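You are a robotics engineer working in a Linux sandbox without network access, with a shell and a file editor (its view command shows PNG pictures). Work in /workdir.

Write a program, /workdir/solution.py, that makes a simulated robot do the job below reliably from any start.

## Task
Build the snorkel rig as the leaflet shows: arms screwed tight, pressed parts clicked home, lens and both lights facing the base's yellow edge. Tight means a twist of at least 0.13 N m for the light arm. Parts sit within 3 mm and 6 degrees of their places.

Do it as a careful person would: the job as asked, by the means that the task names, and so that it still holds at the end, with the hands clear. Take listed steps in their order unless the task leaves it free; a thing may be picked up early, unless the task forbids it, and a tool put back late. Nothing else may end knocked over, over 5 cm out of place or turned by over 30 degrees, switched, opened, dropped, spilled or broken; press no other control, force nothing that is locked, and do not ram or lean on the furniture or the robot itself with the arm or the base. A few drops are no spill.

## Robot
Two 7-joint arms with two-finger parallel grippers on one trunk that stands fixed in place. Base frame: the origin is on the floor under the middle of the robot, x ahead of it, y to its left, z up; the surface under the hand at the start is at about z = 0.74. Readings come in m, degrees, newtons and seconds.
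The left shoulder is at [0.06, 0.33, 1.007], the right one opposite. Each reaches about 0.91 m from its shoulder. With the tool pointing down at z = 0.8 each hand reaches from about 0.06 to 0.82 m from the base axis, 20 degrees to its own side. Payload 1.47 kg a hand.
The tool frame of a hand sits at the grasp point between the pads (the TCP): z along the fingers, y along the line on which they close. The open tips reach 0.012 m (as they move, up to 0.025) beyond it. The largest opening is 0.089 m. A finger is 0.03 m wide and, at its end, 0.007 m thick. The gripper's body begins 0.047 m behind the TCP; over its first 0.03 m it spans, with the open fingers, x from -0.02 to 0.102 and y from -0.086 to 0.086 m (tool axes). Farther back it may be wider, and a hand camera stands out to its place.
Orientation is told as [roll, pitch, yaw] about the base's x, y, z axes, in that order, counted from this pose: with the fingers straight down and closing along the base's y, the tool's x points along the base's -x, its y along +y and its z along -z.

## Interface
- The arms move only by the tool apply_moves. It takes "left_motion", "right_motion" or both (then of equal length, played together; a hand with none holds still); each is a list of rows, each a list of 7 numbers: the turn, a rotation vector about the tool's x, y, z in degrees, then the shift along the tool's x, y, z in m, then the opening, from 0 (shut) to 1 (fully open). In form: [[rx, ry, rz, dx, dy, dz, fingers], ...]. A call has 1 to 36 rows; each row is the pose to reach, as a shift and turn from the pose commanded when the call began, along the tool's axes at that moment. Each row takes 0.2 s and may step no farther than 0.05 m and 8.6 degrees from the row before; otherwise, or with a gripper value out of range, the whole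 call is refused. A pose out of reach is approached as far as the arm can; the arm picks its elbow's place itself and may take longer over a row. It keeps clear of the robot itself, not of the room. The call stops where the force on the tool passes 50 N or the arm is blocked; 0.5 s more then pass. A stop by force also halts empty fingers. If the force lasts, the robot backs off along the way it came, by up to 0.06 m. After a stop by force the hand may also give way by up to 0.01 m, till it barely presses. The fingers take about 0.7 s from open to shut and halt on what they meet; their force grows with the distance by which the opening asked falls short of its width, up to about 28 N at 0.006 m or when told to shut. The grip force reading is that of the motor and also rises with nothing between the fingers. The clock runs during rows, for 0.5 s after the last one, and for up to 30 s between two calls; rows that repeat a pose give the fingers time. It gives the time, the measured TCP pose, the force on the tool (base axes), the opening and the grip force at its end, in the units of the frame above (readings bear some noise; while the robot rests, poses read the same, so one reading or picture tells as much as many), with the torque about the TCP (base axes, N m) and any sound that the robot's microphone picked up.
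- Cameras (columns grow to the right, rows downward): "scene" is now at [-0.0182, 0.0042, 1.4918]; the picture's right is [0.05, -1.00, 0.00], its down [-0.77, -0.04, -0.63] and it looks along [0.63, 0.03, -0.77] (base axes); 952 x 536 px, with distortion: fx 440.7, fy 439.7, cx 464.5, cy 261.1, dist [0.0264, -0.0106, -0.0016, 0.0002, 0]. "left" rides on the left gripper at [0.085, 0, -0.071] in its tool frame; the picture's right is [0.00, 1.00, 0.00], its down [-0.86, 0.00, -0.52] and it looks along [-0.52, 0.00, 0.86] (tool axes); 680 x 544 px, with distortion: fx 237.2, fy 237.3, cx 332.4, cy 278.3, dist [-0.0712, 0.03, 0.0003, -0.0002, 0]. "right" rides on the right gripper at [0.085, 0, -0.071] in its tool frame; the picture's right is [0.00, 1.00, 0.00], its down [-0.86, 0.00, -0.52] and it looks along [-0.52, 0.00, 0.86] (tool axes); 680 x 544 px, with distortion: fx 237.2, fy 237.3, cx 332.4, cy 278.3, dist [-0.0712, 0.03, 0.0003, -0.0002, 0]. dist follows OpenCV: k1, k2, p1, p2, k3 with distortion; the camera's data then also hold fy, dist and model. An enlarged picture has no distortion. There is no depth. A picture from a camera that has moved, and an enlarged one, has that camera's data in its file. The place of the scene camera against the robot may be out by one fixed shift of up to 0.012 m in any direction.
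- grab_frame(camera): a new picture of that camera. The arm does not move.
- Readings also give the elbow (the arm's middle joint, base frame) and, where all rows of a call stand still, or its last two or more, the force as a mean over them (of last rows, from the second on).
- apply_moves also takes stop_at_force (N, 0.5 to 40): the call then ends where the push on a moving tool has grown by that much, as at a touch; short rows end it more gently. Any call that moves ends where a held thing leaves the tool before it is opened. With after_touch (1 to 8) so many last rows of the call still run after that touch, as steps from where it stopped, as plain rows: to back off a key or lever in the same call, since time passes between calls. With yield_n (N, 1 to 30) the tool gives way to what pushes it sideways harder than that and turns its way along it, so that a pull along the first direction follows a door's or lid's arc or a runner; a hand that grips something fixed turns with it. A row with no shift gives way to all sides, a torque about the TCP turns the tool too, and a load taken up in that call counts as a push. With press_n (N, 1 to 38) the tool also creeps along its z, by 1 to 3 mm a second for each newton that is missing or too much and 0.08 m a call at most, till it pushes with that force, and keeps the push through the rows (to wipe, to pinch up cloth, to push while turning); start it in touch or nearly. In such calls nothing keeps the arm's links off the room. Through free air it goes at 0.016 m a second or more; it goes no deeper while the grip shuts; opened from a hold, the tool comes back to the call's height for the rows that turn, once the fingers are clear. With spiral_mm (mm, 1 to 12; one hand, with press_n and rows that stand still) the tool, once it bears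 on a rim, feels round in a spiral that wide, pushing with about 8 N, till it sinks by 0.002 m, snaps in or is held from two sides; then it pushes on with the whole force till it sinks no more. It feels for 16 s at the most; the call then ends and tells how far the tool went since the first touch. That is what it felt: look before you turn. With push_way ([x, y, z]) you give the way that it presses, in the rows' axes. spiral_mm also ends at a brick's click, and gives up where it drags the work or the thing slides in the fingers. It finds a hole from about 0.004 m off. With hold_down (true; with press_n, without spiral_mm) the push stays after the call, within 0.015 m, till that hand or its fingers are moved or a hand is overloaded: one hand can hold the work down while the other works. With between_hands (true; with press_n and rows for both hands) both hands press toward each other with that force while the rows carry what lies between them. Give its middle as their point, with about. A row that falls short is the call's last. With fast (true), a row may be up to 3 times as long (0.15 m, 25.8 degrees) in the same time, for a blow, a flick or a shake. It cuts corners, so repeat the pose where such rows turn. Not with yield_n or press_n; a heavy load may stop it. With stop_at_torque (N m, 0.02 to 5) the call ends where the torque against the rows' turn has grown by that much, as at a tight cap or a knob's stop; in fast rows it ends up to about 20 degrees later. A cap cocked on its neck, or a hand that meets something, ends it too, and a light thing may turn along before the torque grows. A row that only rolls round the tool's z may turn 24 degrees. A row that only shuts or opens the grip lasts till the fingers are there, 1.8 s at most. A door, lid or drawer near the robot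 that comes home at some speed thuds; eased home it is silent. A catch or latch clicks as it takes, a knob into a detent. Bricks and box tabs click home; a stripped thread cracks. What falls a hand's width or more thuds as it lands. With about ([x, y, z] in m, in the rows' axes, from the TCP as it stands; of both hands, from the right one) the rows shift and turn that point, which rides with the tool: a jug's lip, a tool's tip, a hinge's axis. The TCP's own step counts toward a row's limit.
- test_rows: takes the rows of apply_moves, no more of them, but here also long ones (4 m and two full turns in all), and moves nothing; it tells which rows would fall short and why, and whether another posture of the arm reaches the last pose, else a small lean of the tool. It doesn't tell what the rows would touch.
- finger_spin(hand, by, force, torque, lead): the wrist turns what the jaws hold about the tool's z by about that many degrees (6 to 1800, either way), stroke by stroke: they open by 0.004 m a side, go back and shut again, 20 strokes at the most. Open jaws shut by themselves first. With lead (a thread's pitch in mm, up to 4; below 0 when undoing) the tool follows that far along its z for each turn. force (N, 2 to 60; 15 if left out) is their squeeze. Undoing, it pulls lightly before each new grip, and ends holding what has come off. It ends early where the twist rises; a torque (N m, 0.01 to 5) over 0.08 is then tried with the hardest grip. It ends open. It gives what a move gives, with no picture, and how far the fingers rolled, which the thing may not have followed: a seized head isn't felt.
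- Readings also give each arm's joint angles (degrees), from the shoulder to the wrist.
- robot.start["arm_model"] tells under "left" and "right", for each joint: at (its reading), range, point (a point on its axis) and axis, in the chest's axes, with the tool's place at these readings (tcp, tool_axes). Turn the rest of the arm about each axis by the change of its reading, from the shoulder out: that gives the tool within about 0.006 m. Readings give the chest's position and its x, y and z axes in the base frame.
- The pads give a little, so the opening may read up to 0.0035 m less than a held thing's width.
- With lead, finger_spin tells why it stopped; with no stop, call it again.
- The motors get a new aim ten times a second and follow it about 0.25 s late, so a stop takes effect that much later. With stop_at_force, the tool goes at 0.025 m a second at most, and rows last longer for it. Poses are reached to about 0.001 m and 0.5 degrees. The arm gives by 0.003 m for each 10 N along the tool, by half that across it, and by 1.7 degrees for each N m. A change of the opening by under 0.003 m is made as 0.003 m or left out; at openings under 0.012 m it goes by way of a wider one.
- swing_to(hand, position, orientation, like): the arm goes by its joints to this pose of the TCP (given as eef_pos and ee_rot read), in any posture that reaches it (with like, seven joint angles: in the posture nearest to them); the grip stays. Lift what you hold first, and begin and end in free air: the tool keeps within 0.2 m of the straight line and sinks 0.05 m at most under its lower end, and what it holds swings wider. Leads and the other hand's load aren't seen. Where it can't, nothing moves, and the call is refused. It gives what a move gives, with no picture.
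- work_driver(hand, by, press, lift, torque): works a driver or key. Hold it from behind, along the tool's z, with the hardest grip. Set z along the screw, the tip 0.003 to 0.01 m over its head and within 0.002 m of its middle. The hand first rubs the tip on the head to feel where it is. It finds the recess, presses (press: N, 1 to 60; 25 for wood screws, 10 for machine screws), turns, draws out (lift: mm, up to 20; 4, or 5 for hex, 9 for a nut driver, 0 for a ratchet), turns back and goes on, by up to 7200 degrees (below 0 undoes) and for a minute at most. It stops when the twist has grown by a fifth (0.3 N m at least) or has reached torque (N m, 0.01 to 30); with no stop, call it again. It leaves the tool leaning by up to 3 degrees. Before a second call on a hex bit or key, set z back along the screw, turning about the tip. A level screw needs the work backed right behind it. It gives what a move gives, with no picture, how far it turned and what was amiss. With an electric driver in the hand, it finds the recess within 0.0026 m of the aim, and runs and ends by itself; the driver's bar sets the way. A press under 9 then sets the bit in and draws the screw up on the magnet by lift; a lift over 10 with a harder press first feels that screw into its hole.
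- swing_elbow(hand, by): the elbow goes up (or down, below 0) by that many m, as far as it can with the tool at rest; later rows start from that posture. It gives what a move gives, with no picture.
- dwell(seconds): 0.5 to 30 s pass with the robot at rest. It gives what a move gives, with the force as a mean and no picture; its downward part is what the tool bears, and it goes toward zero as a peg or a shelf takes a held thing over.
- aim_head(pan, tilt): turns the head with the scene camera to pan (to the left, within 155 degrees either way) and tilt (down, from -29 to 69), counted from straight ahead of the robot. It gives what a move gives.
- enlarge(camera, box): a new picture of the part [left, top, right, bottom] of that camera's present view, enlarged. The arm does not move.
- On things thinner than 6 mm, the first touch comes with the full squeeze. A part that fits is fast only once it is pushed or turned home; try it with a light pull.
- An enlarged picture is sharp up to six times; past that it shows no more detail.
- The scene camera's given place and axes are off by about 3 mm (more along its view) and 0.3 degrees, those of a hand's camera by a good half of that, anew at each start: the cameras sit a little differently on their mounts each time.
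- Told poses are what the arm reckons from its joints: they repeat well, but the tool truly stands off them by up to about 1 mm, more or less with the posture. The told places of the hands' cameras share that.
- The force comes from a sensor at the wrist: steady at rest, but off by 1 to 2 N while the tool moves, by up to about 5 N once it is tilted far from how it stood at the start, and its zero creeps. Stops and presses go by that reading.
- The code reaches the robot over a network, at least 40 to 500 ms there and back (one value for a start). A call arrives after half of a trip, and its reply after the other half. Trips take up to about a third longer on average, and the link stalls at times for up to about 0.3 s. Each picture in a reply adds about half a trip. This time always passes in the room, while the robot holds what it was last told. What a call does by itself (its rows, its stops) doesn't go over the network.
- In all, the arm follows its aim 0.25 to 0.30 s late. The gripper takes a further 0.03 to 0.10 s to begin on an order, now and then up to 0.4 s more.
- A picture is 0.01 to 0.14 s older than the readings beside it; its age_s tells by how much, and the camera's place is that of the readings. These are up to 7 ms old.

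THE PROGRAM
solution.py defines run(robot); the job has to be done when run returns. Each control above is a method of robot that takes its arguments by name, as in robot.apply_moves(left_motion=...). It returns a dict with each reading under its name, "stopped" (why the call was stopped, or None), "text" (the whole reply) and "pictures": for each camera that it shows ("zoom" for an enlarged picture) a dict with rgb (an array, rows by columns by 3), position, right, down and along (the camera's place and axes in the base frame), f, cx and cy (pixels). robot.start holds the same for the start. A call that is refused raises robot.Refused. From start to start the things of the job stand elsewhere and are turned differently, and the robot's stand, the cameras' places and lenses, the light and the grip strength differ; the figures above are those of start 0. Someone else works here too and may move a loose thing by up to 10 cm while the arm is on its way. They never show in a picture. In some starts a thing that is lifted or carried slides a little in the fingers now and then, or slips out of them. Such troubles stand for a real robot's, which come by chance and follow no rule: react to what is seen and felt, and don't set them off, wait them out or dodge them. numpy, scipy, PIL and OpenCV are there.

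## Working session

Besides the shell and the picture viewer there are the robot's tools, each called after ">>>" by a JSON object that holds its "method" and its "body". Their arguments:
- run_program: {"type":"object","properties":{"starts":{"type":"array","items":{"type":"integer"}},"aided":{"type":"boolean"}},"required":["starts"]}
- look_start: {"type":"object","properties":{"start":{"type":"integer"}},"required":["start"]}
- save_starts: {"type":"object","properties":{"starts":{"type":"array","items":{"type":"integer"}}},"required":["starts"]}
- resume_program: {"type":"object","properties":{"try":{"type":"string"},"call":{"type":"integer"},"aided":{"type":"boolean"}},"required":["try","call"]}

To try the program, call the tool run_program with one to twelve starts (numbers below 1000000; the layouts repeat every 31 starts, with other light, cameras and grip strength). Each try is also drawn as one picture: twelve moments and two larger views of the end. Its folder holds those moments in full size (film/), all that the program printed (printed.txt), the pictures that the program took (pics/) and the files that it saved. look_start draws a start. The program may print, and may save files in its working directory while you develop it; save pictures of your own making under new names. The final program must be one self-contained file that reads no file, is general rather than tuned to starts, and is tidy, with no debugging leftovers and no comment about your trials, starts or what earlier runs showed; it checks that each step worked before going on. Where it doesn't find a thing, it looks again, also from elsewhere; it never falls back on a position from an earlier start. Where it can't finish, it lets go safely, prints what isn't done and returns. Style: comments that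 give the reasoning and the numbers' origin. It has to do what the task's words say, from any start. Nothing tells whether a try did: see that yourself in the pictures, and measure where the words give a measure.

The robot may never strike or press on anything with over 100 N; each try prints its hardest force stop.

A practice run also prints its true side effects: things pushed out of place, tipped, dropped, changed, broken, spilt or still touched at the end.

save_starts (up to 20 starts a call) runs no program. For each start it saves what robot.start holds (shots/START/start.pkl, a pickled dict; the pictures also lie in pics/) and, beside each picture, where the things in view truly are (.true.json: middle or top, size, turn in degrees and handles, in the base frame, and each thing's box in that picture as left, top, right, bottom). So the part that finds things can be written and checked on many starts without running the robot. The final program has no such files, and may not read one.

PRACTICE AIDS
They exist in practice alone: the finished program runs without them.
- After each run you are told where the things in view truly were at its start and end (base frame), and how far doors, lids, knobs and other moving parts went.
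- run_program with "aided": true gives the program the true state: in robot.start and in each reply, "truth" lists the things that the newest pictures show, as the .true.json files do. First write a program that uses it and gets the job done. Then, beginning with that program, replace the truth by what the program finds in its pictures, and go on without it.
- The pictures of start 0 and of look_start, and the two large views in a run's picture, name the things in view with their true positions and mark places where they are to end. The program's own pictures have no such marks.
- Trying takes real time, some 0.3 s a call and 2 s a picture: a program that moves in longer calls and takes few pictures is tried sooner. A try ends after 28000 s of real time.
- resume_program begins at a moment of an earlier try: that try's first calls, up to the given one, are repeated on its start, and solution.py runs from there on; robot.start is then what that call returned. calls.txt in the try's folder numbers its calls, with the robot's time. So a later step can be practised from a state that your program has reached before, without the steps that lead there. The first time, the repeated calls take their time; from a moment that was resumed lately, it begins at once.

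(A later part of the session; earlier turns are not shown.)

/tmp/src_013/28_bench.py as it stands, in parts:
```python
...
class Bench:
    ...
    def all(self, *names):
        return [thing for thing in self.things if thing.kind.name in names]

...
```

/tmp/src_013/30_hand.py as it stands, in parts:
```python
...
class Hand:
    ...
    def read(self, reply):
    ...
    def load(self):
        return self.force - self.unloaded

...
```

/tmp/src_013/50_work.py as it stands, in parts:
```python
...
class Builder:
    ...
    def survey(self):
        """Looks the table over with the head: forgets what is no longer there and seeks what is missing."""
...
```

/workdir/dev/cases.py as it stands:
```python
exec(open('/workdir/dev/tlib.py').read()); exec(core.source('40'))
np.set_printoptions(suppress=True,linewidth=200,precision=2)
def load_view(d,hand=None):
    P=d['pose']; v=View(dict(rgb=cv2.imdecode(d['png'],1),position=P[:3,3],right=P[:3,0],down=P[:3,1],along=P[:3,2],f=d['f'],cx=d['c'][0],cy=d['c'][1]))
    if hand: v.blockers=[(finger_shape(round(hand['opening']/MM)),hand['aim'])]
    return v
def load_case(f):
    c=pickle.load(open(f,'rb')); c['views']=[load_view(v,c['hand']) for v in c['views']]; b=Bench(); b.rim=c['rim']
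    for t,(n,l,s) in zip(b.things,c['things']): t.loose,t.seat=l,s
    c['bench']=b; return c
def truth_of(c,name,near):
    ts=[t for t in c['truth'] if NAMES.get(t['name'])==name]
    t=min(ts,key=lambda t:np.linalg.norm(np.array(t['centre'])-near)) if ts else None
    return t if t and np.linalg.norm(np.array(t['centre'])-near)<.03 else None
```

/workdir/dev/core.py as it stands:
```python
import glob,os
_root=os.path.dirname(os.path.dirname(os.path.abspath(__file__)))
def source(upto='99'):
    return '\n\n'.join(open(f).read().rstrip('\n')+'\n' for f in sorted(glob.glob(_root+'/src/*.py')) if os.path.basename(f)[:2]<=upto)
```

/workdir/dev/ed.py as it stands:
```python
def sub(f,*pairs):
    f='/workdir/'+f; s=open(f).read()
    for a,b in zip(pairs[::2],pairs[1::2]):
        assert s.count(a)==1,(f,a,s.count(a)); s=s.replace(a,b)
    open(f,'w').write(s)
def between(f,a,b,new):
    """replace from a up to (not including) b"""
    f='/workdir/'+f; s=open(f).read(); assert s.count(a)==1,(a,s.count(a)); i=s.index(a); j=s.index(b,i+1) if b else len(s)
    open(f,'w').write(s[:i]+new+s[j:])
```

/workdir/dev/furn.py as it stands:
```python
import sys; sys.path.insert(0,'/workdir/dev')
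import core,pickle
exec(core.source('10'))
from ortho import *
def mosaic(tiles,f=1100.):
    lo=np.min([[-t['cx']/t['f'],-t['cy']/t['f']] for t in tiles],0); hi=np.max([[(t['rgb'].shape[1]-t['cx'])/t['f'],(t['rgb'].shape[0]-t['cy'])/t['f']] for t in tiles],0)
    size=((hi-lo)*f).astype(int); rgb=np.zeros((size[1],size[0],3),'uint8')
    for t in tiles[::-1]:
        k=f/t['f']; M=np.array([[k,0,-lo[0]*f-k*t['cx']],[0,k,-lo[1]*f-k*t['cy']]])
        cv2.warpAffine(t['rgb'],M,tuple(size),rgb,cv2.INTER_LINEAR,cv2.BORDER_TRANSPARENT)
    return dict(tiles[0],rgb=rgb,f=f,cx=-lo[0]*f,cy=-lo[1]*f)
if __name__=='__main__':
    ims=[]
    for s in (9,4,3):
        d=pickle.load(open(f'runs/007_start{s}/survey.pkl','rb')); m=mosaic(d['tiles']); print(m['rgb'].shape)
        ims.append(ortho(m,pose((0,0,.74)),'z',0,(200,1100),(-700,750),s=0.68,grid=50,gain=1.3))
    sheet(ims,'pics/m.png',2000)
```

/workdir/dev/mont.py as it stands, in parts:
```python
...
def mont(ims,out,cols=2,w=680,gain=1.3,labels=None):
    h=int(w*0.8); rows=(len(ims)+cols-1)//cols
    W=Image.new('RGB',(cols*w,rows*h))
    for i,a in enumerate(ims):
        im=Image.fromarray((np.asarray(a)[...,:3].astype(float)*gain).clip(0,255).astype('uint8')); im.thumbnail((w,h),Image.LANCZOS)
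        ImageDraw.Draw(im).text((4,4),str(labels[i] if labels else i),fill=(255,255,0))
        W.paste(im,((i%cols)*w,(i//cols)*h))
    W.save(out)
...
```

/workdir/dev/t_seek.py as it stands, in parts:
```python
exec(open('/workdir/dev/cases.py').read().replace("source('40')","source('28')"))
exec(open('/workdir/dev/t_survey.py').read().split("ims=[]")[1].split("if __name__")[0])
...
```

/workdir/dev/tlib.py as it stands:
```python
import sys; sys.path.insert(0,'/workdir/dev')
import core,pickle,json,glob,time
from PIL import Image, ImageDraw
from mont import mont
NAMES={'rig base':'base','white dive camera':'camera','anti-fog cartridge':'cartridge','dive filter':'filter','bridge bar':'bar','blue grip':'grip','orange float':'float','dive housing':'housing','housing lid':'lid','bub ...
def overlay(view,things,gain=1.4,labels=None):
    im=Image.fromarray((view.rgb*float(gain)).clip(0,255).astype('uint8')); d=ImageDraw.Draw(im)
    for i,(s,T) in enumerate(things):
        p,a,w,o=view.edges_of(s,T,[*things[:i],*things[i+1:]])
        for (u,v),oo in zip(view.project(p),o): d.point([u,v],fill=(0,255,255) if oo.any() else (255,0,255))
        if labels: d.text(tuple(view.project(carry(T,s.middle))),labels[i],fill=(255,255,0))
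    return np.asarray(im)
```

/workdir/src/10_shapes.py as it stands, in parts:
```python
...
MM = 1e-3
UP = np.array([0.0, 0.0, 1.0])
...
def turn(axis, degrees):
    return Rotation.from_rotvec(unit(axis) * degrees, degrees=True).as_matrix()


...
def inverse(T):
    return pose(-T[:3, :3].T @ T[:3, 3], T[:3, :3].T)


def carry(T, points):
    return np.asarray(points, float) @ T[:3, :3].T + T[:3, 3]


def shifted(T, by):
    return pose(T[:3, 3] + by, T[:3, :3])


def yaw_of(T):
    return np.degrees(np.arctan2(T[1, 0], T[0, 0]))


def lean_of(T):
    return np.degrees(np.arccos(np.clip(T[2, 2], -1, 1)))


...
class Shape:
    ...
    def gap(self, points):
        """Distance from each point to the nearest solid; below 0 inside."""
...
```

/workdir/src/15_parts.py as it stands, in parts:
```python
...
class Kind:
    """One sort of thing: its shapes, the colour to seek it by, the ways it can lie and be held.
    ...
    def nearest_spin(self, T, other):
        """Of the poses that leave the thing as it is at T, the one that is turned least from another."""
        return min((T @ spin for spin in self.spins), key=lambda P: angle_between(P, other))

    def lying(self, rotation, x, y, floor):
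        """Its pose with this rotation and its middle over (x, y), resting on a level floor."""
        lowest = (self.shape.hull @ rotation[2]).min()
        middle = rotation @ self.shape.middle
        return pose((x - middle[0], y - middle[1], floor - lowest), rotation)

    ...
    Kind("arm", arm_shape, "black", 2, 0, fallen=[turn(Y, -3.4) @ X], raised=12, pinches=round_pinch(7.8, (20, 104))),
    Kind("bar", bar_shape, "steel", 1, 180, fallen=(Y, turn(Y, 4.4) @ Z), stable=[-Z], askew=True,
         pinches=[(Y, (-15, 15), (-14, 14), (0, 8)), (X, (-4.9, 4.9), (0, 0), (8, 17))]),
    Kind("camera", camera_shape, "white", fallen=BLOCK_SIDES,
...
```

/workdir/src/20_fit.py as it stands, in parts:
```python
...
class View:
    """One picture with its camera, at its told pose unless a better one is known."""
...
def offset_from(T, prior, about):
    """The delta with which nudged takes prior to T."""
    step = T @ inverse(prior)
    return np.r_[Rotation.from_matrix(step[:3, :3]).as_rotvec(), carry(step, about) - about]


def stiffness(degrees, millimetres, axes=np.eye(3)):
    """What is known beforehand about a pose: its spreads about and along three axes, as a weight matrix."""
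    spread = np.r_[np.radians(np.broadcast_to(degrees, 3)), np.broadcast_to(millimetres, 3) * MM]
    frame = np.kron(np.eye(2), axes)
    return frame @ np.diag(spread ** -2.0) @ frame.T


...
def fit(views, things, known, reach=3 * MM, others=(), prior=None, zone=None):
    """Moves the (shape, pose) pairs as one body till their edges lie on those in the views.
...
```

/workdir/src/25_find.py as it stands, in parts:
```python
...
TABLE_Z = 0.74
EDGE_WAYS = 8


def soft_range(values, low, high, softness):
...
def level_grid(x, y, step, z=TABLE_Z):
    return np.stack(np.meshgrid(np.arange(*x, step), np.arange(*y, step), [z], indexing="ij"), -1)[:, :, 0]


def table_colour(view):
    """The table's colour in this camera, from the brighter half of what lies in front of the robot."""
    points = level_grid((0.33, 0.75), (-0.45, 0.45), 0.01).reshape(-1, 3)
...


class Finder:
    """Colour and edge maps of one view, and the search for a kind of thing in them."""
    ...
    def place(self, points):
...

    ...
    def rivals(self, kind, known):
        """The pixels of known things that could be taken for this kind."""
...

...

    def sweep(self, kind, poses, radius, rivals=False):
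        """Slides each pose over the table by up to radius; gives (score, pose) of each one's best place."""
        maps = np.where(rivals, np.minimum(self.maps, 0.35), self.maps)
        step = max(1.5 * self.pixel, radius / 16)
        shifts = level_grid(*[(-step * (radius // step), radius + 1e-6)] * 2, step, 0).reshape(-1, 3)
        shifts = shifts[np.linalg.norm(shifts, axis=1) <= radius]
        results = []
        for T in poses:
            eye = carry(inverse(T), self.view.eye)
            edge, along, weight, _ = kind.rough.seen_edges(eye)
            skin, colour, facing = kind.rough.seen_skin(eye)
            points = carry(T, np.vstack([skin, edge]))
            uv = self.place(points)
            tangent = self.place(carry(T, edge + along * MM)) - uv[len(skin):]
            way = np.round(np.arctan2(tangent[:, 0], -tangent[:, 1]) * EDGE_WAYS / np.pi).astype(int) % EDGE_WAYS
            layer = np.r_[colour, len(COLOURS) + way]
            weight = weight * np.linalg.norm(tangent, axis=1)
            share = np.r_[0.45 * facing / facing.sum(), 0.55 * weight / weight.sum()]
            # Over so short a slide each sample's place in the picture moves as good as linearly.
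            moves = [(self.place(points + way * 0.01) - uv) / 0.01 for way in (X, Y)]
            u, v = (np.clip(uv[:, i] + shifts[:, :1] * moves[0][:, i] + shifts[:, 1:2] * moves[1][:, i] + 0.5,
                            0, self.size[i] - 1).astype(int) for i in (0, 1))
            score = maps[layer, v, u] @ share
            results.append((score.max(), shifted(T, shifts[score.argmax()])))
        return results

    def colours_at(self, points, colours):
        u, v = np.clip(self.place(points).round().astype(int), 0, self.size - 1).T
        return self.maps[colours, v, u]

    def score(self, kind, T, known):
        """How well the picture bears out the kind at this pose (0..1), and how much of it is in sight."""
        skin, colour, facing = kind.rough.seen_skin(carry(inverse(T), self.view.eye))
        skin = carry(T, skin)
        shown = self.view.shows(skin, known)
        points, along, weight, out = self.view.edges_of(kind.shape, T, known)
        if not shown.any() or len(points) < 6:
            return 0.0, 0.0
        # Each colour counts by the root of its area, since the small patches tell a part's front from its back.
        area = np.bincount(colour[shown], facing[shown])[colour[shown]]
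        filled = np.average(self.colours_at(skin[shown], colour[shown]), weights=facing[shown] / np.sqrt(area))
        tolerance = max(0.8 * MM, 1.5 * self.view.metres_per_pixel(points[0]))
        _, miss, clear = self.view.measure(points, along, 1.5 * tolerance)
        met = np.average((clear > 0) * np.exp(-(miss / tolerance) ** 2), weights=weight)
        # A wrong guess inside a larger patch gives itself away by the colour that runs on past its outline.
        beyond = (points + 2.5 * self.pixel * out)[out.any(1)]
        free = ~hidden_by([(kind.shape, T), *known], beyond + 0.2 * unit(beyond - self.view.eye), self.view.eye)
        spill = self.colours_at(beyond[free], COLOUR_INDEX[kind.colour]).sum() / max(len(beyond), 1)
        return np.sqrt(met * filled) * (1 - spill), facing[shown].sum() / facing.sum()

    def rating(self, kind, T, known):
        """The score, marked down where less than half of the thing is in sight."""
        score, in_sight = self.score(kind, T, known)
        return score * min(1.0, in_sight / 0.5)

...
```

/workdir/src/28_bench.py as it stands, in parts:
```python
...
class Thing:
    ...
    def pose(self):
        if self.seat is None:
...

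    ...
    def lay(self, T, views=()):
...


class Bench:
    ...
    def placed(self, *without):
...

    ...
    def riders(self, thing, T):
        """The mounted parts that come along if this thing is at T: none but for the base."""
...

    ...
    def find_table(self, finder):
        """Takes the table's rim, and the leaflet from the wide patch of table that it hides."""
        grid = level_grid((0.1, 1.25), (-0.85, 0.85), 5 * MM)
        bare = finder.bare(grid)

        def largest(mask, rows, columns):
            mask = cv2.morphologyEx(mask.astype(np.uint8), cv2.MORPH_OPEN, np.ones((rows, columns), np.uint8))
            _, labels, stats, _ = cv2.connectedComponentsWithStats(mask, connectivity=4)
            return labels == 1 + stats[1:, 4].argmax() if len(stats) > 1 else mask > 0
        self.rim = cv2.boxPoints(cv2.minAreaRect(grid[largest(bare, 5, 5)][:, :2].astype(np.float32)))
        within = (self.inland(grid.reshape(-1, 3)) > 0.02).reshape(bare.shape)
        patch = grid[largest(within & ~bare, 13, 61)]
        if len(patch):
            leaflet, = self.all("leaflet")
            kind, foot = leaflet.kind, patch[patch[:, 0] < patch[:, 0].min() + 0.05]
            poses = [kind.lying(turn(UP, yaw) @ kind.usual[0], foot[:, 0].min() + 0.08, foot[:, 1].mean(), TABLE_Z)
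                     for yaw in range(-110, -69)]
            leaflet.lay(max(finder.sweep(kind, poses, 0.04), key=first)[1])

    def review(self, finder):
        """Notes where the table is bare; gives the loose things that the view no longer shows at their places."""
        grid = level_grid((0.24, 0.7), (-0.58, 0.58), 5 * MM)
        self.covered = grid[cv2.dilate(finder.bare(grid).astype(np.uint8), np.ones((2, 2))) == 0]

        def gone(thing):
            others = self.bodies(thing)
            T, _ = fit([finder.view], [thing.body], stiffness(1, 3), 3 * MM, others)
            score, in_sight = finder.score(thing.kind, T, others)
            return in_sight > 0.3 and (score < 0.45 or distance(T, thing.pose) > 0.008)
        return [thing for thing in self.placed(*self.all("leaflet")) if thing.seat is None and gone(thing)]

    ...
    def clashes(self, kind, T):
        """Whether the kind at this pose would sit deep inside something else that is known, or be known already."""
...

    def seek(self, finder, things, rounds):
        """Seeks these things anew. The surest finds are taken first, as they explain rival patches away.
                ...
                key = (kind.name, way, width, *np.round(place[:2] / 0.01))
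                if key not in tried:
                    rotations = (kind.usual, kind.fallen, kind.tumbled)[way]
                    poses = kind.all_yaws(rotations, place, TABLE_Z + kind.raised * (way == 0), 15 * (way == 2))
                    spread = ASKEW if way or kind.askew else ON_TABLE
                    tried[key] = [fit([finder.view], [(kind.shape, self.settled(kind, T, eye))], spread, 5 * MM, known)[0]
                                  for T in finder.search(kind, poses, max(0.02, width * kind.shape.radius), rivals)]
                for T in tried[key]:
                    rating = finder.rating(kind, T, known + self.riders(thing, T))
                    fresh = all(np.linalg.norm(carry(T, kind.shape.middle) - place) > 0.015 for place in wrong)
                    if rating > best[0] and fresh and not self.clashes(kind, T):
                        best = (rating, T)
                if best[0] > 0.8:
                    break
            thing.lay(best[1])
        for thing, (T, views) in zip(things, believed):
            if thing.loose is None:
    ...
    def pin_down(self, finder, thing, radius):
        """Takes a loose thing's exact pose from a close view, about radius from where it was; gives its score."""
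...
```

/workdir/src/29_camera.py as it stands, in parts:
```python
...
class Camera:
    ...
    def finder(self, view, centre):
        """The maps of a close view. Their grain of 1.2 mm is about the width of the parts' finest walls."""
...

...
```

View /workdir/pics/m.png

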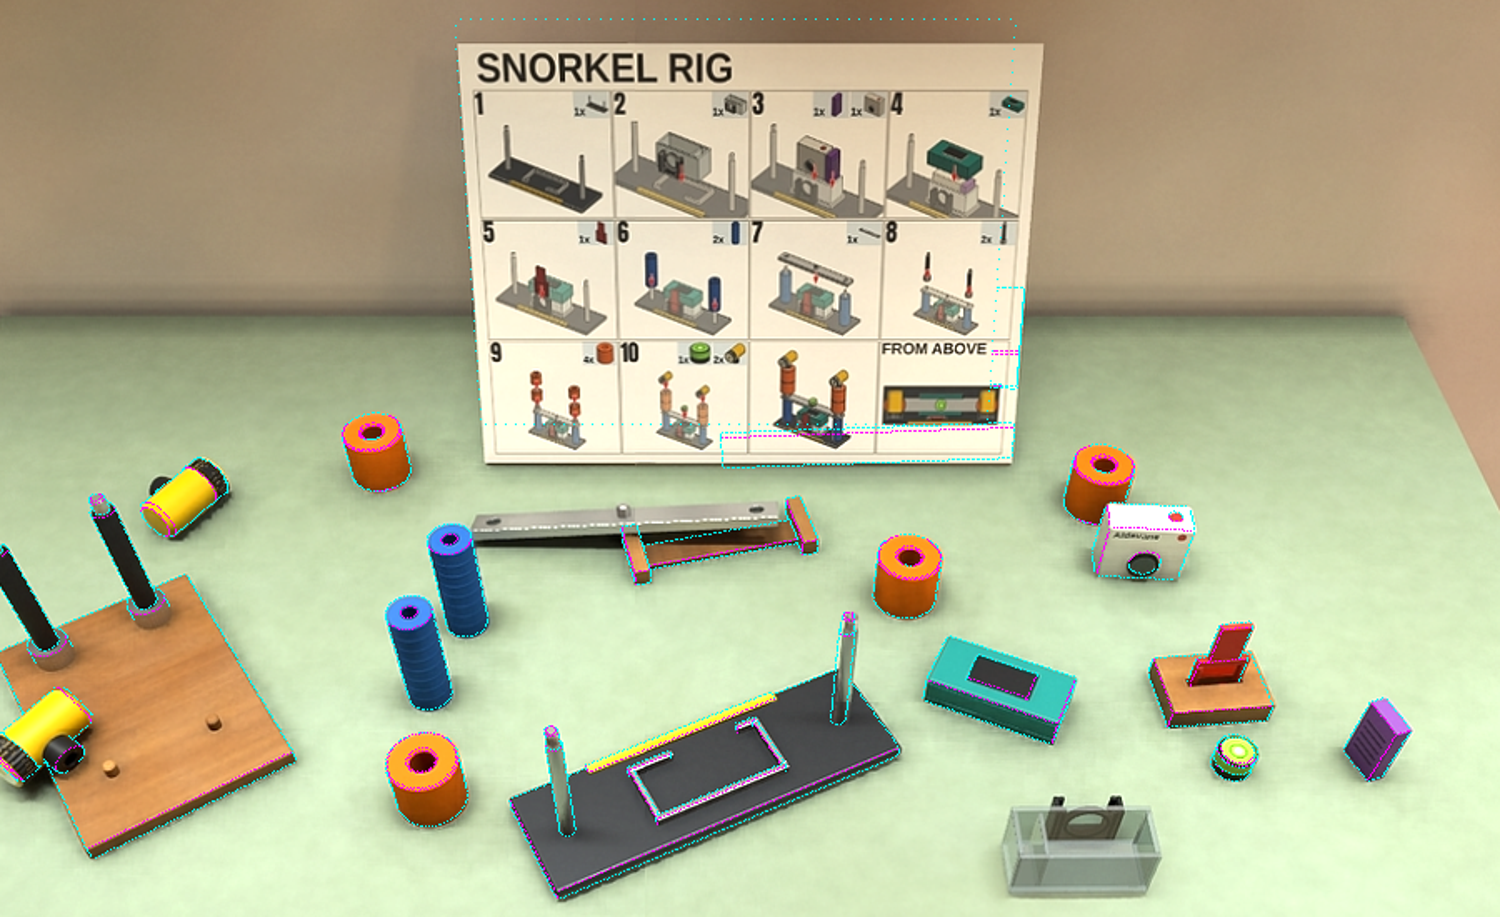

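```bash
cd /workdir; cat > /tmp/d.py <<'EOF'
exec(open('/workdir/dev/cases.py').read().replace("source('40')","source('28')"))
from furn import mosaic
ims=[]
fs=sorted(glob.glob('runs/013_start*/cases/001_survey.pkl'))+['runs/007_start%d/survey.pkl'%i for i in (3,7,9,15)]
for f_ in fs:
    if 'cases' in f_: v=load_case(f_)['views'][0]
    else: v=View(mosaic(pickle.load(open(f_,'rb'))['tiles']))
    f=Finder(v,table_colour(v),np.array([.6,0,.74])); b=Bench(); b.find_table(f); L=b.all('leaflet')[0]; k=L.kind
    res=[]
    for dx in np.arange(-.06,.061,.015):
        for dy in (-.02,0,.02):
            T,met=fit([v],[(k.shape,shifted(L.pose,(dx,dy,0)))],stiffness((3,3,5),(20,20,1)),12*MM); res.append((met,T))
    met,T=max(res,key=first)
    print(f_,L.pose[:3,3],round(yaw_of(L.pose),1),'->',np.round(T[:3,3],3),round(yaw_of(T),1),round(lean_of(T),1),round(met,2),np.round(b.rim,2).tolist())
    ims.append(Image.fromarray(overlay(v,[(k.shape,T)],1.0)).crop((450,0,1400,450)))
mont(ims[:6],'pics/m.png',cols=2,w=750,gain=1.2,labels=['']*6)
EOF
python3 /tmp/d.py
```

```text
runs/013_start0/cases/001_survey.pkl [0.9  0.   0.74] -90.0 -> [ 0.86 -0.02  0.74] -90.0 29.3 0.91 [[0.23999999463558197, 0.6499999761581421], [0.23999999463558197, -0.6000000238418579], [1.0299999713897705, -0.6000000238418579], [1.0299999713897705, 0.6499999761581421]]
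runs/013_start1/cases/001_survey.pkl [ 0.83 -0.1   0.74] -88.0 -> [ 0.81 -0.12  0.74] -90.0 29.4 0.92 [[0.18000000715255737, -0.6899999976158142], [0.9800000190734863, -0.6899999976158142], [0.9800000190734863, 0.5699999928474426], [0.18000000715255737, 0.5699999928474426]]
runs/013_start2/cases/001_survey.pkl [0.82 0.03 0.74] -88.0 -> [0.85 0.03 0.73] -88.2 25.4 0.8 [[0.20999999344348907, 0.699999988079071], [0.23000000417232513, -0.5600000023841858], [1.0299999713897705, -0.550000011920929], [1.0199999809265137, 0.7099999785423279]]
runs/013_start4/cases/001_survey.pkl [ 0.81 -0.19  0.74] -85.0 -> [ 0.79 -0.18  0.74] -86.1 30.1 0.77 [[0.17000000178813934, 0.550000011920929], [0.17000000178813934, -0.699999988079071], [0.9700000286102295, -0.699999988079071], [0.9599999785423279, 0.5600000023841858]]
runs/013_start5/cases/001_survey.pkl [ 0.76 -0.15  0.74] -92.0 -> [ 0.79 -0.16  0.74] -91.8 29.3 0.91 [[0.1899999976158142, -0.7099999785423279], [0.9800000190734863, -0.7099999785423279], [0.9800000190734863, 0.5400000214576721], [0.1899999976158142, 0.5400000214576721]]
runs/013_start6/cases/001_survey.pkl [ 0.77 -0.04  0.74] -89.0 -> [ 0.76 -0.04  0.75] -89.3 30.5 0.97 [[0.1899999976158142, -0.6000000238418579], [0.9800000190734863, -0.6000000238418579], [0.9800000190734863, 0.6499999761581421], [0.1899999976158142, 0.6499999761581421]]
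runs/007_start3/survey.pkl [ 0.87 -0.03  0.74] -91.0 -> [ 0.89 -0.03  0.74] -89.4 29.8 0.96 [[0.2800000011920929, 0.7099999785423279], [0.2800000011920929, -0.5400000214576721], [1.0800000429153442, -0.5400000214576721], [1.0800000429153442, 0.7099999785423279]]
runs/007_start7/survey.pkl [0.79 0.05 0.74] -91.0 -> [0.8  0.06 0.74] -90.8 29.8 0.97 [[0.23999999463558197, 0.6600000262260437], [0.23999999463558197, -0.5899999737739563], [1.0399999618530273, -0.5899999737739563], [1.0299999713897705, 0.6600000262260437]]
runs/007_start9/survey.pkl [ 0.84 -0.07  0.74] -92.0 -> [ 0.86 -0.07  0.74] -89.9 27.8 0.91 [[0.23999999463558197, -0.6899999976158142], [1.0299999713897705, -0.6899999976158142], [1.0299999713897705, 0.5600000023841858], [0.23999999463558197, 0.5600000023841858]]
runs/007_start15/survey.pkl [ 0.81 -0.16  0.74] -89.0 -> [ 0.83 -0.16  0.74] -88.8 29.7 0.97 [[0.23000000417232513, -0.7400000095367432], [1.0399999618530273, -0.7400000095367432], [1.0399999618530273, 0.5099999904632568], [0.23000000417232513, 0.5099999904632568]]
```

View /workdir/pics/m.png

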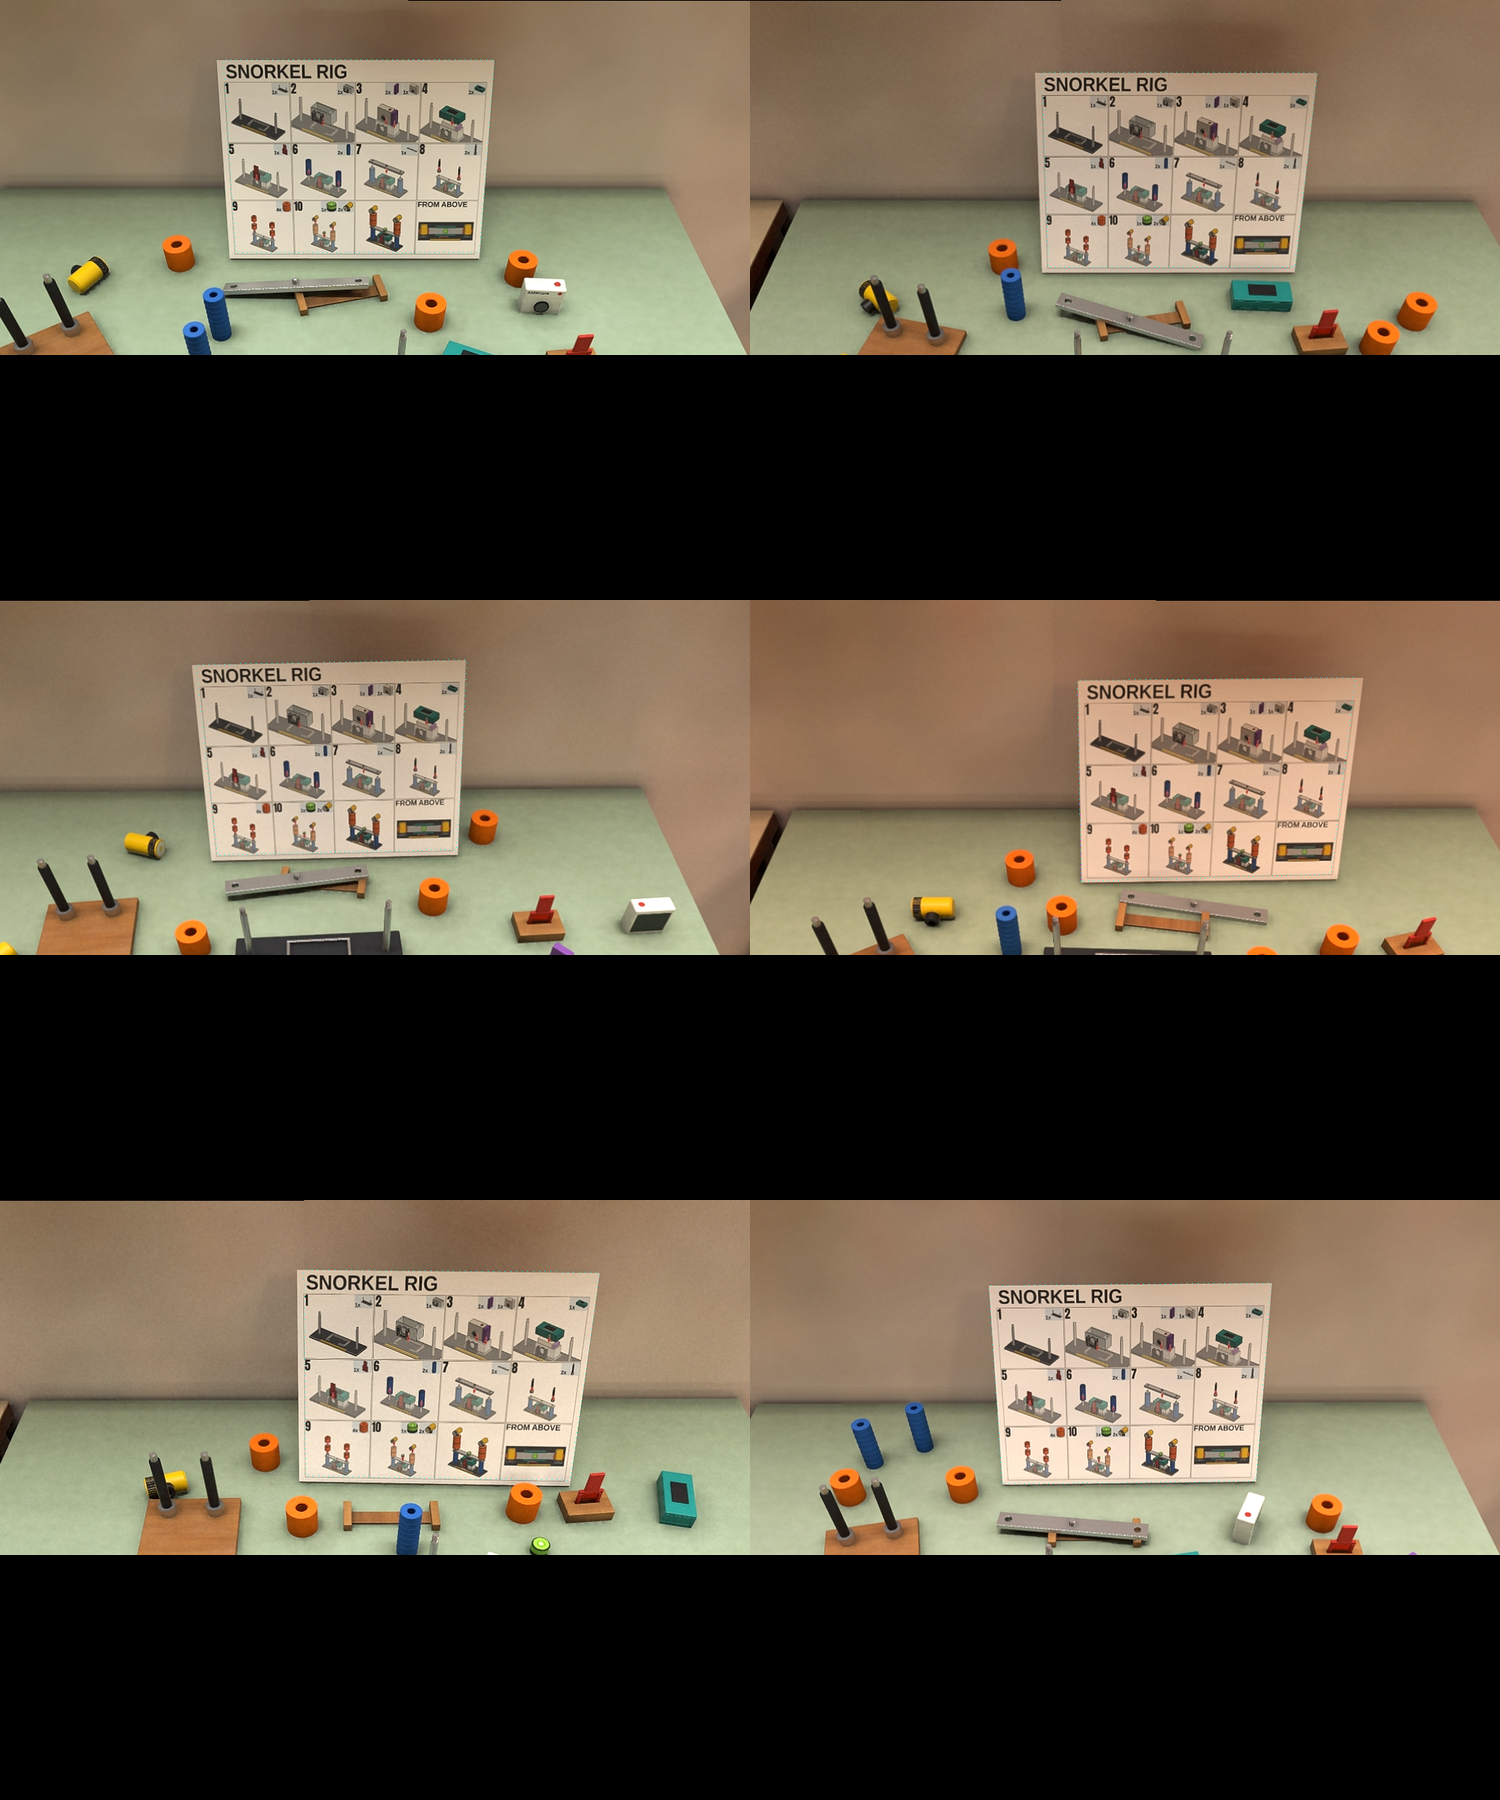

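```bash
cd /workdir; python3 - <<'EOF'
exec(open('/workdir/dev/ed.py').read())
between('src/28_bench.py','''            poses = [kind.lying(turn(UP, yaw) @ kind.usual[0]''','''    def review(''','''            T = kind.lying(turn(UP, -90) @ kind.usual[0], foot[:, 0].min() + 0.08, foot[:, 1].mean(), TABLE_Z)
            shifts = level_grid((-0.06, 0.061), (-0.03, 0.031), 0.015, 0).reshape(-1, 3)
            leaflet.lay(best_fit([finder.view], [(kind.shape, T)], shifts, stiffness((1, 1, 5), (20, 20, 1)), 0.012)[0])

''')
open('src/20_fit.py','a').write('''

def best_fit(views, things, shifts, known, reach, others=()):
    """The fit that meets most edges, of those that begin with the things shifted by each of these."""
    return max((fit(views, [(shape, shifted(T, by)) for shape, T in things], known, reach, others) for by in shifts),
               key=lambda result: result[1])
''')
sub('src/15_parts.py','''    Kind("bar", bar_shape, "steel", 1, 180, fallen=(Y, turn(Y, 4.4) @ Z), stable=[-Z], askew=True,
         pinches=''','''    # The bar may lie with one edge on a block of its rest.
    Kind("bar", bar_shape, "steel", 1, 180, usual=(-Z, turn(X, 16) @ -Z), fallen=(Y, turn(Y, 4.4) @ Z), stable=[-Z],
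         askew=True, pinches=''')
EOF
python3 dev/t_seek.py runs/013_start{0,1,2}/cases/001_survey.pkl > /tmp/a.txt 2>&1 & python3 dev/t_seek.py runs/013_start{4,5,6}/cases/001_survey.pkl > /tmp/b.txt 2>&1; wait; cat /tmp/a.txt /tmp/b.txt | grep -v half
```

```text
runs/013_start0/cases/001_survey.pkl 38.3 camera:0.69 housing:0.68
    med [10.  -3.5  0. ] cartridge:[-1. -4. -0.],1,0 bar:[ 4.  1. -4.],4,-2 housing:[398. 394.   7.],98,85 level:[ 0. -4.  0.],0,0 arm:[-0.  4.  0.],0,0
runs/013_start1/cases/001_survey.pkl 27.8 base:0.73 filter:0.68 rest:0.00 camera:0.73 housing:0.67
    med [6.7 4.4 0. ] filter:[ 1. -3. -0.],-30,0 bar:[ 6. -1. -7.],-6,-4 float:[ 4.  4. -0.],0,0 arm:[2. 6. 0.],0,0 light:[ 1.  7. -1.],0,2
runs/013_start2/cases/001_survey.pkl 18.6 base:0.74 rest:0.00 camera:0.62 housing:0.61
    med [-5.  -6.6  0. ] camera:[ 3. -4.  0.],0,0 bar:[ 11.   5. -11.],-0,4 float:[-4.  1.  0.],0,0 housing:[-5. -2. -0.],-0,0 light:[-5.  1.  2.],0,3
runs/013_start4/cases/001_survey.pkl 28.4 base:0.74 light:0.70 camera:0.71 housing:0.65
    med [-6.6 -1.   0. ] bar:[-13.   4.  14.],3,2 light:[-8.  2.  1.],0,-3
runs/013_start5/cases/001_survey.pkl 14.9 camera:0.69 housing:0.62
    med [  8.8 -10.    0. ] lid:[ 1. -4. -0.],-0,0
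runs/013_start6/cases/001_survey.pkl 16.3 rest:0.00 housing:0.70
    med [ 5.6 -6.   0. ] bar:[  9.   2. -10.],2,5
```

```bash
cd /workdir; python3 - <<'EOF'
exec(open('/workdir/dev/ed.py').read())
sub('src/25_find.py',
'''    def colours_at(self, points, colours):
        u, v = np.clip(self.place(points).round().astype(int), 0, self.size - 1).T
        return self.maps[colours, v, u]

    def score(self, kind, T, known):''','''    def colours_at(self, points, colours, rivals=None):
        u, v = np.clip(self.place(points).round().astype(int), 0, self.size - 1).T
        return np.minimum(self.maps[colours, v, u], 1 if rivals is None else np.where(rivals[v, u], RIVALLED, 1))

    def score(self, kind, T, known, rivals=None):''',
'''self.colours_at(skin[shown], colour[shown]), weights''','''self.colours_at(skin[shown], colour[shown], rivals), weights''',
'''    def rating(self, kind, T, known):''','''    def rating(self, kind, T, known, rivals=None):''',
'''self.score(kind, T, known)
''','''self.score(kind, T, known, rivals)
''',
'''np.minimum(self.maps, 0.35), self.maps)''','''np.minimum(self.maps, RIVALLED), self.maps)''',
'''def sweep(self, kind, poses, radius, rivals=False):''','''def sweep(self, kind, poses, radius, rivals):''',
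'''EDGE_WAYS = 8
''','''EDGE_WAYS = 8
RIVALLED = 0.35  # the most that a pixel counts for one thing where a known other would look the same
''')
sub('src/28_bench.py','known + self.riders(thing, T))','known + self.riders(thing, T), rivals)')
EOF
python3 dev/t_seek.py runs/013_start{0,1,2}/cases/001_survey.pkl > /tmp/a.txt 2>&1 & python3 dev/t_survey.py runs/007_start{3,7,9,15}/survey.pkl > /tmp/b.txt 2>&1; wait; cat /tmp/a.txt /tmp/b.txt | grep -v half
```

```text
runs/013_start0/cases/001_survey.pkl 36.8 camera:0.69 housing:0.58
    med [ 9.8 -3.5  0. ] cartridge:[-0. -4. -0.],1,0 bar:[ 4.  1. -4.],4,-2 housing:[-21.   1.  10.],178,78 level:[ 0. -4.  0.],0,0 arm:[0. 4. 0.],0,0
runs/013_start1/cases/001_survey.pkl 28.0 base:0.73 filter:0.68 rest:0.00 camera:0.73 housing:0.67
    med [6.7 4.4 0. ] filter:[ 1. -3. -0.],-30,0 bar:[ 6. -1. -7.],-6,-4 float:[ 4.  4. -0.],0,0 arm:[2. 6. 0.],0,0 light:[ 1.  7. -1.],0,2
runs/013_start2/cases/001_survey.pkl 22.5 base:0.74 rest:0.00 camera:0.62 housing:0.61
    med [-5.  -6.6  0. ] camera:[ 3. -4.  0.],0,0 bar:[ 11.   5. -11.],-0,4 float:[-4.  1.  0.],0,0 housing:[-5. -2. -0.],-0,0 light:[-5.  1.  2.],0,3
runs/007_start3/survey.pkl 0.7 27.6 base:0.60 light:0.76 board:0.00 bar:0.73 camera:0.73 housing:0.76
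    med [ 1.8 -1.9  0. ] base:[-7. -2. -0.],-0,0 bar:[-8.  3. 10.],7,7 float:[ 9.  5. -0.],0,0 arm:[7. 7. 0.],0,0 light:[ 16.   9. -10.],0,-4
runs/007_start7/survey.pkl 0.6 15.2 rest:0.00 camera:0.75 housing:0.76
    med [13.5  3.4  0. ] bar:[ 12.   4. -12.],-1,4 light:[-2. -0.  1.],0,4
runs/007_start9/survey.pkl 1.1 12.6 stand:0.76 camera:0.74
    med [7.8 3.5 0. ] bar:[-5. -1.  4.],-0,16
runs/007_start15/survey.pkl 0.6 15.3 stand:0.75 rest:0.00 camera:0.72
    med [2.2 1.  0. ] bar:[ 12.  -0. -10.],-1,5 float:[ 5. -3. -0.],0,0 level:[ 0. -4.  0.],0,0 arm:[-0.  4.  0.],0,0 light:[-3.  3. -0.],0,5
```

```bash
cd /workdir; python3 - <<'EOF'
exec(open('/workdir/dev/ed.py').read())
sub('src/28_bench.py','''rating = finder.rating(kind, T, known + self.riders(thing, T), rivals)''','''rating = finder.rating(kind, T, known + self.riders(thing, T), rivals) - 0.03 * way''')
EOF
python3 dev/t_survey.py runs/007_start3/survey.pkl; python3 -c "
from PIL import Image
im=Image.open('/workdir/pics/m.png'); im.crop((200,100,1600,750)).save('/workdir/pics/m.png')"
```

```text
runs/007_start3/survey.pkl 0.6 18.0 base:0.60 light:0.76 board:0.00 bar:0.73 camera:0.73 housing:0.76
    med [ 1.8 -1.9  0. ] base:[-7. -2. -0.],-0,0 bar:[-8.  3. 10.],7,7 float:[ 9.  5. -0.],0,0 arm:[7. 7. 0.],0,0 light:[ 16.   9. -10.],0,-4
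```

View /workdir/pics/m.png

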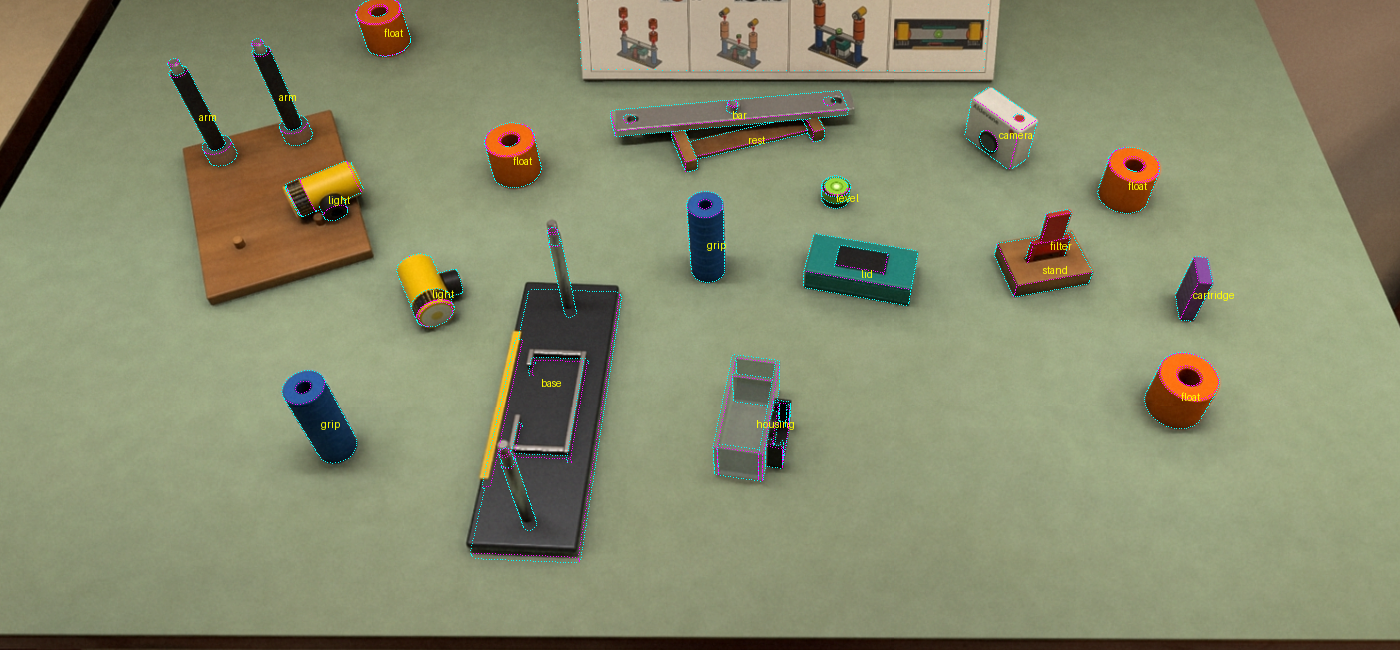

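```bash
cd /workdir; python3 - <<'EOF'
exec(open('/workdir/dev/ed.py').read())
between('src/28_bench.py','    def clashes(','    def seek(','''    def clashes(self, kind, T):
        """Whether a part at this pose would sit deep inside another. Holders don't count: heights are found later."""
        points, middle = carry(T, kind.rough.patches[:, :3]), carry(T, kind.shape.middle)
        return kind.colour != "wood" and any(
            thing.kind is kind and np.linalg.norm(thing.middle - middle) < 0.02
            or (thing.kind.shape.gap(carry(inverse(thing.pose), points)) < 0).mean() > 0.04
            for thing in self.placed() if thing.kind.colour != "wood")

''')
EOF
python3 dev/t_survey.py runs/007_start3/survey.pkl
cat > dev/t_pin.py <<'EOF'
exec(open('/workdir/dev/cases.py').read().replace("source('40')","source('28')"))
for run_ in sys.argv[1:]:
    prev=None
    for f_ in sorted(glob.glob(f'runs/{run_}/cases/*_in_*.pkl')):
        c=load_case(f_); b=c['bench']; t=b.things[c['index']]; v=c['views'][0]; n=int(f_.split('/')[-1][:3])
        second=prev and prev[0]==c['index'] and prev[1]==n-1
        t.lay(prev[2] if second else c['before'],prev[3] if second else [])
        t0=time.time(); r=b.pin_down(Finder(v,c['hand']['rgb'],t.middle,1.2*MM),t,.008 if second else .025); prev=(c['index'],n,t.pose,t.views)
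        tr=truth_of(c,t.kind.name,t.middle); h=carry(t.pose,t.kind.shape.hull); m=(h.min(0)+h.max(0))/2 if t.kind.name=='light' else t.middle
        d=offset_from(t.pose,t.kind.nearest_spin(c['T'],t.pose),t.middle)
        if r<.7 or np.linalg.norm(d[3:])>1e-3 or np.linalg.norm(d[:3])>.03 or time.time()-t0>4:
            print(f_[5:],f'{time.time()-t0:.1f}s r{r:.2f} n{len(t.views)} vs old',(d[3:]*1e3).round(1),np.degrees(d[:3]).round(),'err',tr and (((m-tr['centre'])*1e3).round(1),tr['tilt'],round(lean_of(t.pose))),flush=True)
EOF
python3 dev/t_pin.py 013_start{0,1,2} > /tmp/a.txt 2>&1 & python3 dev/t_pin.py 013_start{4,5,6} > /tmp/b.txt 2>&1; wait; cat /tmp/a.txt /tmp/b.txt
```

```text
runs/007_start3/survey.pkl 0.6 18.0 base:0.60 light:0.76 bar:0.73 camera:0.73 housing:0.76
    med [ 1.8 -1.9  0.1] base:[-7. -2. -0.],-0,0 bar:[-8.  3. 10.],7,7 float:[ 9.  5. -0.],0,0 arm:[7. 7. 0.],0,0 light:[5. 3. 1.],0,-4
013_start0/cases/036_in_grip.pkl 0.1s r0.88 n1 vs old [-0.8  0.2 -1.5] [-0. -1. -0.] err (array([-0.5,  0.3, -0.3]), 0, 0)
013_start0/cases/061_in_grip.pkl 0.1s r0.88 n1 vs old [-0.7 -0.2 -1.2] [ 0. -0. -0.] err (array([-0.8,  0. , -0.5]), 0, 0)
013_start0/cases/080_in_grip.pkl 0.1s r0.89 n1 vs old [-0.8  0.2 -1.4] [-0. -1. -0.] err (array([ 0. ,  0.2, -0.2]), 0, 0)
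013_start0/cases/095_in_grip.pkl 0.2s r0.83 n1 vs old [ 3.7  1.2 10.4] [-0.  0.  0.] err (array([-0.7, -0.3, -0.2]), 0, 0)
013_start0/cases/096_in_grip.pkl 0.4s r0.91 n2 vs old [ 3.3  0.8 15. ] [ 1. -2.  0.] err (array([-0.2,  0.1,  4.7]), 0, 2)
013_start0/cases/101_in_grip.pkl 0.1s r0.88 n1 vs old [-0.8  0.3 -1.4] [-0. -1. -0.] err (array([ 0. ,  0.5, -0.2]), 0, 0)
013_start0/cases/107_in_grip.pkl 0.1s r0.96 n1 vs old [-0.5  0.6 -1.4] [-0. -0. -0.] err (array([-0.3, -0.2, -0.1]), 0, 0)
013_start0/cases/113_in_grip.pkl 0.1s r0.97 n1 vs old [-0.6  0.6 -1.4] [-0. -0. -0.] err (array([-0.8,  0.6, -0.4]), 0, 0)
013_start2/cases/038_in_grip.pkl 0.1s r0.88 n1 vs old [-0.6  0.3 -1.2] [-0. -0. -0.] err (array([-0.6,  0.3, -0.1]), 0, 0)
013_start4/cases/042_in_grip.pkl 0.1s r0.88 n1 vs old [-0.8 -0.  -1.3] [-0. -0.  0.] err (array([-1. , -1.2, -0.2]), 0, 0)
013_start4/cases/067_in_grip.pkl 1.4s r0.56 n1 vs old [  7.7   5.1 -12.5] [-136.   86.  -43.] err None
013_start4/cases/068_in_grip.pkl 1.3s r0.66 n1 vs old [36.  16.4 -6.3] [-78. 147. -44.] err None
013_start4/cases/070_in_grip.pkl 1.6s r0.69 n1 vs old [0.6 1.3 0.3] [ 86. -83.  26.] err (array([  1.7,  -3.3, -16.4]), 12, 168)
013_start4/cases/071_in_grip.pkl 0.3s r0.69 n2 vs old [-4.7 -0.8 12.9] [-100.   95.  -26.] err (array([  1.7,  -2.8, -14.3]), 12, 168)
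013_start4/cases/072_in_grip.pkl 0.5s r0.79 n1 vs old [5.8 2.6 9.9] [  32. -162.   32.] err (array([ 0.4, -1.4, -5.1]), 12, 168)
013_start4/cases/073_in_grip.pkl 0.5s r0.80 n2 vs old [ 0.8 -0.7  1.3] [118. 135.  -6.] err (array([-0.5, -0.5,  0.6]), 12, 168)
013_start4/cases/074_in_grip.pkl 0.3s r0.79 n3 vs old [ 1.5 -2.2  2. ] [131. 118.  -3.] err (array([ 0.2, -0.2,  1.1]), 12, 168)
013_start5/cases/039_in_grip.pkl 0.1s r0.89 n1 vs old [-0.5 -0.2 -0.9] [ 0. -0.  1.] err (array([ 0. , -0.4, -0. ]), 0, 0)
013_start5/cases/045_in_grip.pkl 0.1s r0.88 n1 vs old [-0.7 -0.  -1.3] [-0. -0.  0.] err (array([ 0.5, -0.8,  0.1]), 0, 0)
013_start5/cases/064_in_grip.pkl 0.1s r0.88 n1 vs old [-0.8 -0.  -1.3] [-0. -1.  0.] err (array([-0.3,  0.3, -0. ]), 0, 0)
013_start5/cases/078_in_bar.pkl 0.3s r0.65 n2 vs old [ 0.  0. -0.] [-0.  0.  0.] err (array([-0.3,  0.7, -0.7]), 0, 1)
013_start5/cases/089_in_arm.pkl 0.0s r0.68 n2 vs old [ 0.2 -0.2  0. ] [-0.  0. -0.] err None
013_start5/cases/147_in_light.pkl 0.2s r0.95 n2 vs old [-0.   0.1 -1. ] [ 3. -8. -0.] err None
013_start5/cases/148_in_light.pkl 0.3s r0.95 n3 vs old [3.  0.9 4.6] [-15.  50.  -0.] err None
013_start5/cases/149_in_light.pkl 0.3s r0.96 n3 vs old [3.  1.  4.5] [-16.  51.  -0.] err None
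013_start5/cases/150_in_light.pkl 0.5s r0.82 n3 vs old [4.1 1.3 3.6] [-20.  59.   0.] err None
013_start6/cases/037_in_grip.pkl 0.0s r0.82 n1 vs old [-0.5 -0.  -2.5] [ 0. -0.  0.] err (array([-0.5,  0. ,  0.2]), 0, 0)
013_start6/cases/046_in_grip.pkl 0.1s r0.85 n1 vs old [-0.7 -0.1 -1.7] [ 0. -0. -0.] err (array([-0.7,  0.8, -0. ]), 0, 0)
013_start6/cases/054_in_bar.pkl 0.6s r0.83 n3 vs old [ 0.6 -0.4  1.5] [ 2.  4. -0.] err (array([0.6, 0.4, 1.7]), 0, 4)
013_start6/cases/097_in_level.pkl 0.0s r0.65 n2 vs old [0.  0.  0.2] [0. 0. 0.] err (array([-0.6,  0.6,  0.7]), 0, 0)
013_start6/cases/105_in_light.pkl 1.2s r0.89 n1 vs old [ 0.4  1.4 -2.7] [27. -2.  1.] err (array([ 0.5,  0.1, -0.6]), 80, 70)
013_start6/cases/108_in_light.pkl 0.6s r0.78 n3 vs old [ 0.8 -1.7 -1. ] [ 4. -1.  2.] err (array([ 0.3, -0.8, -0.1]), 80, 84)
```

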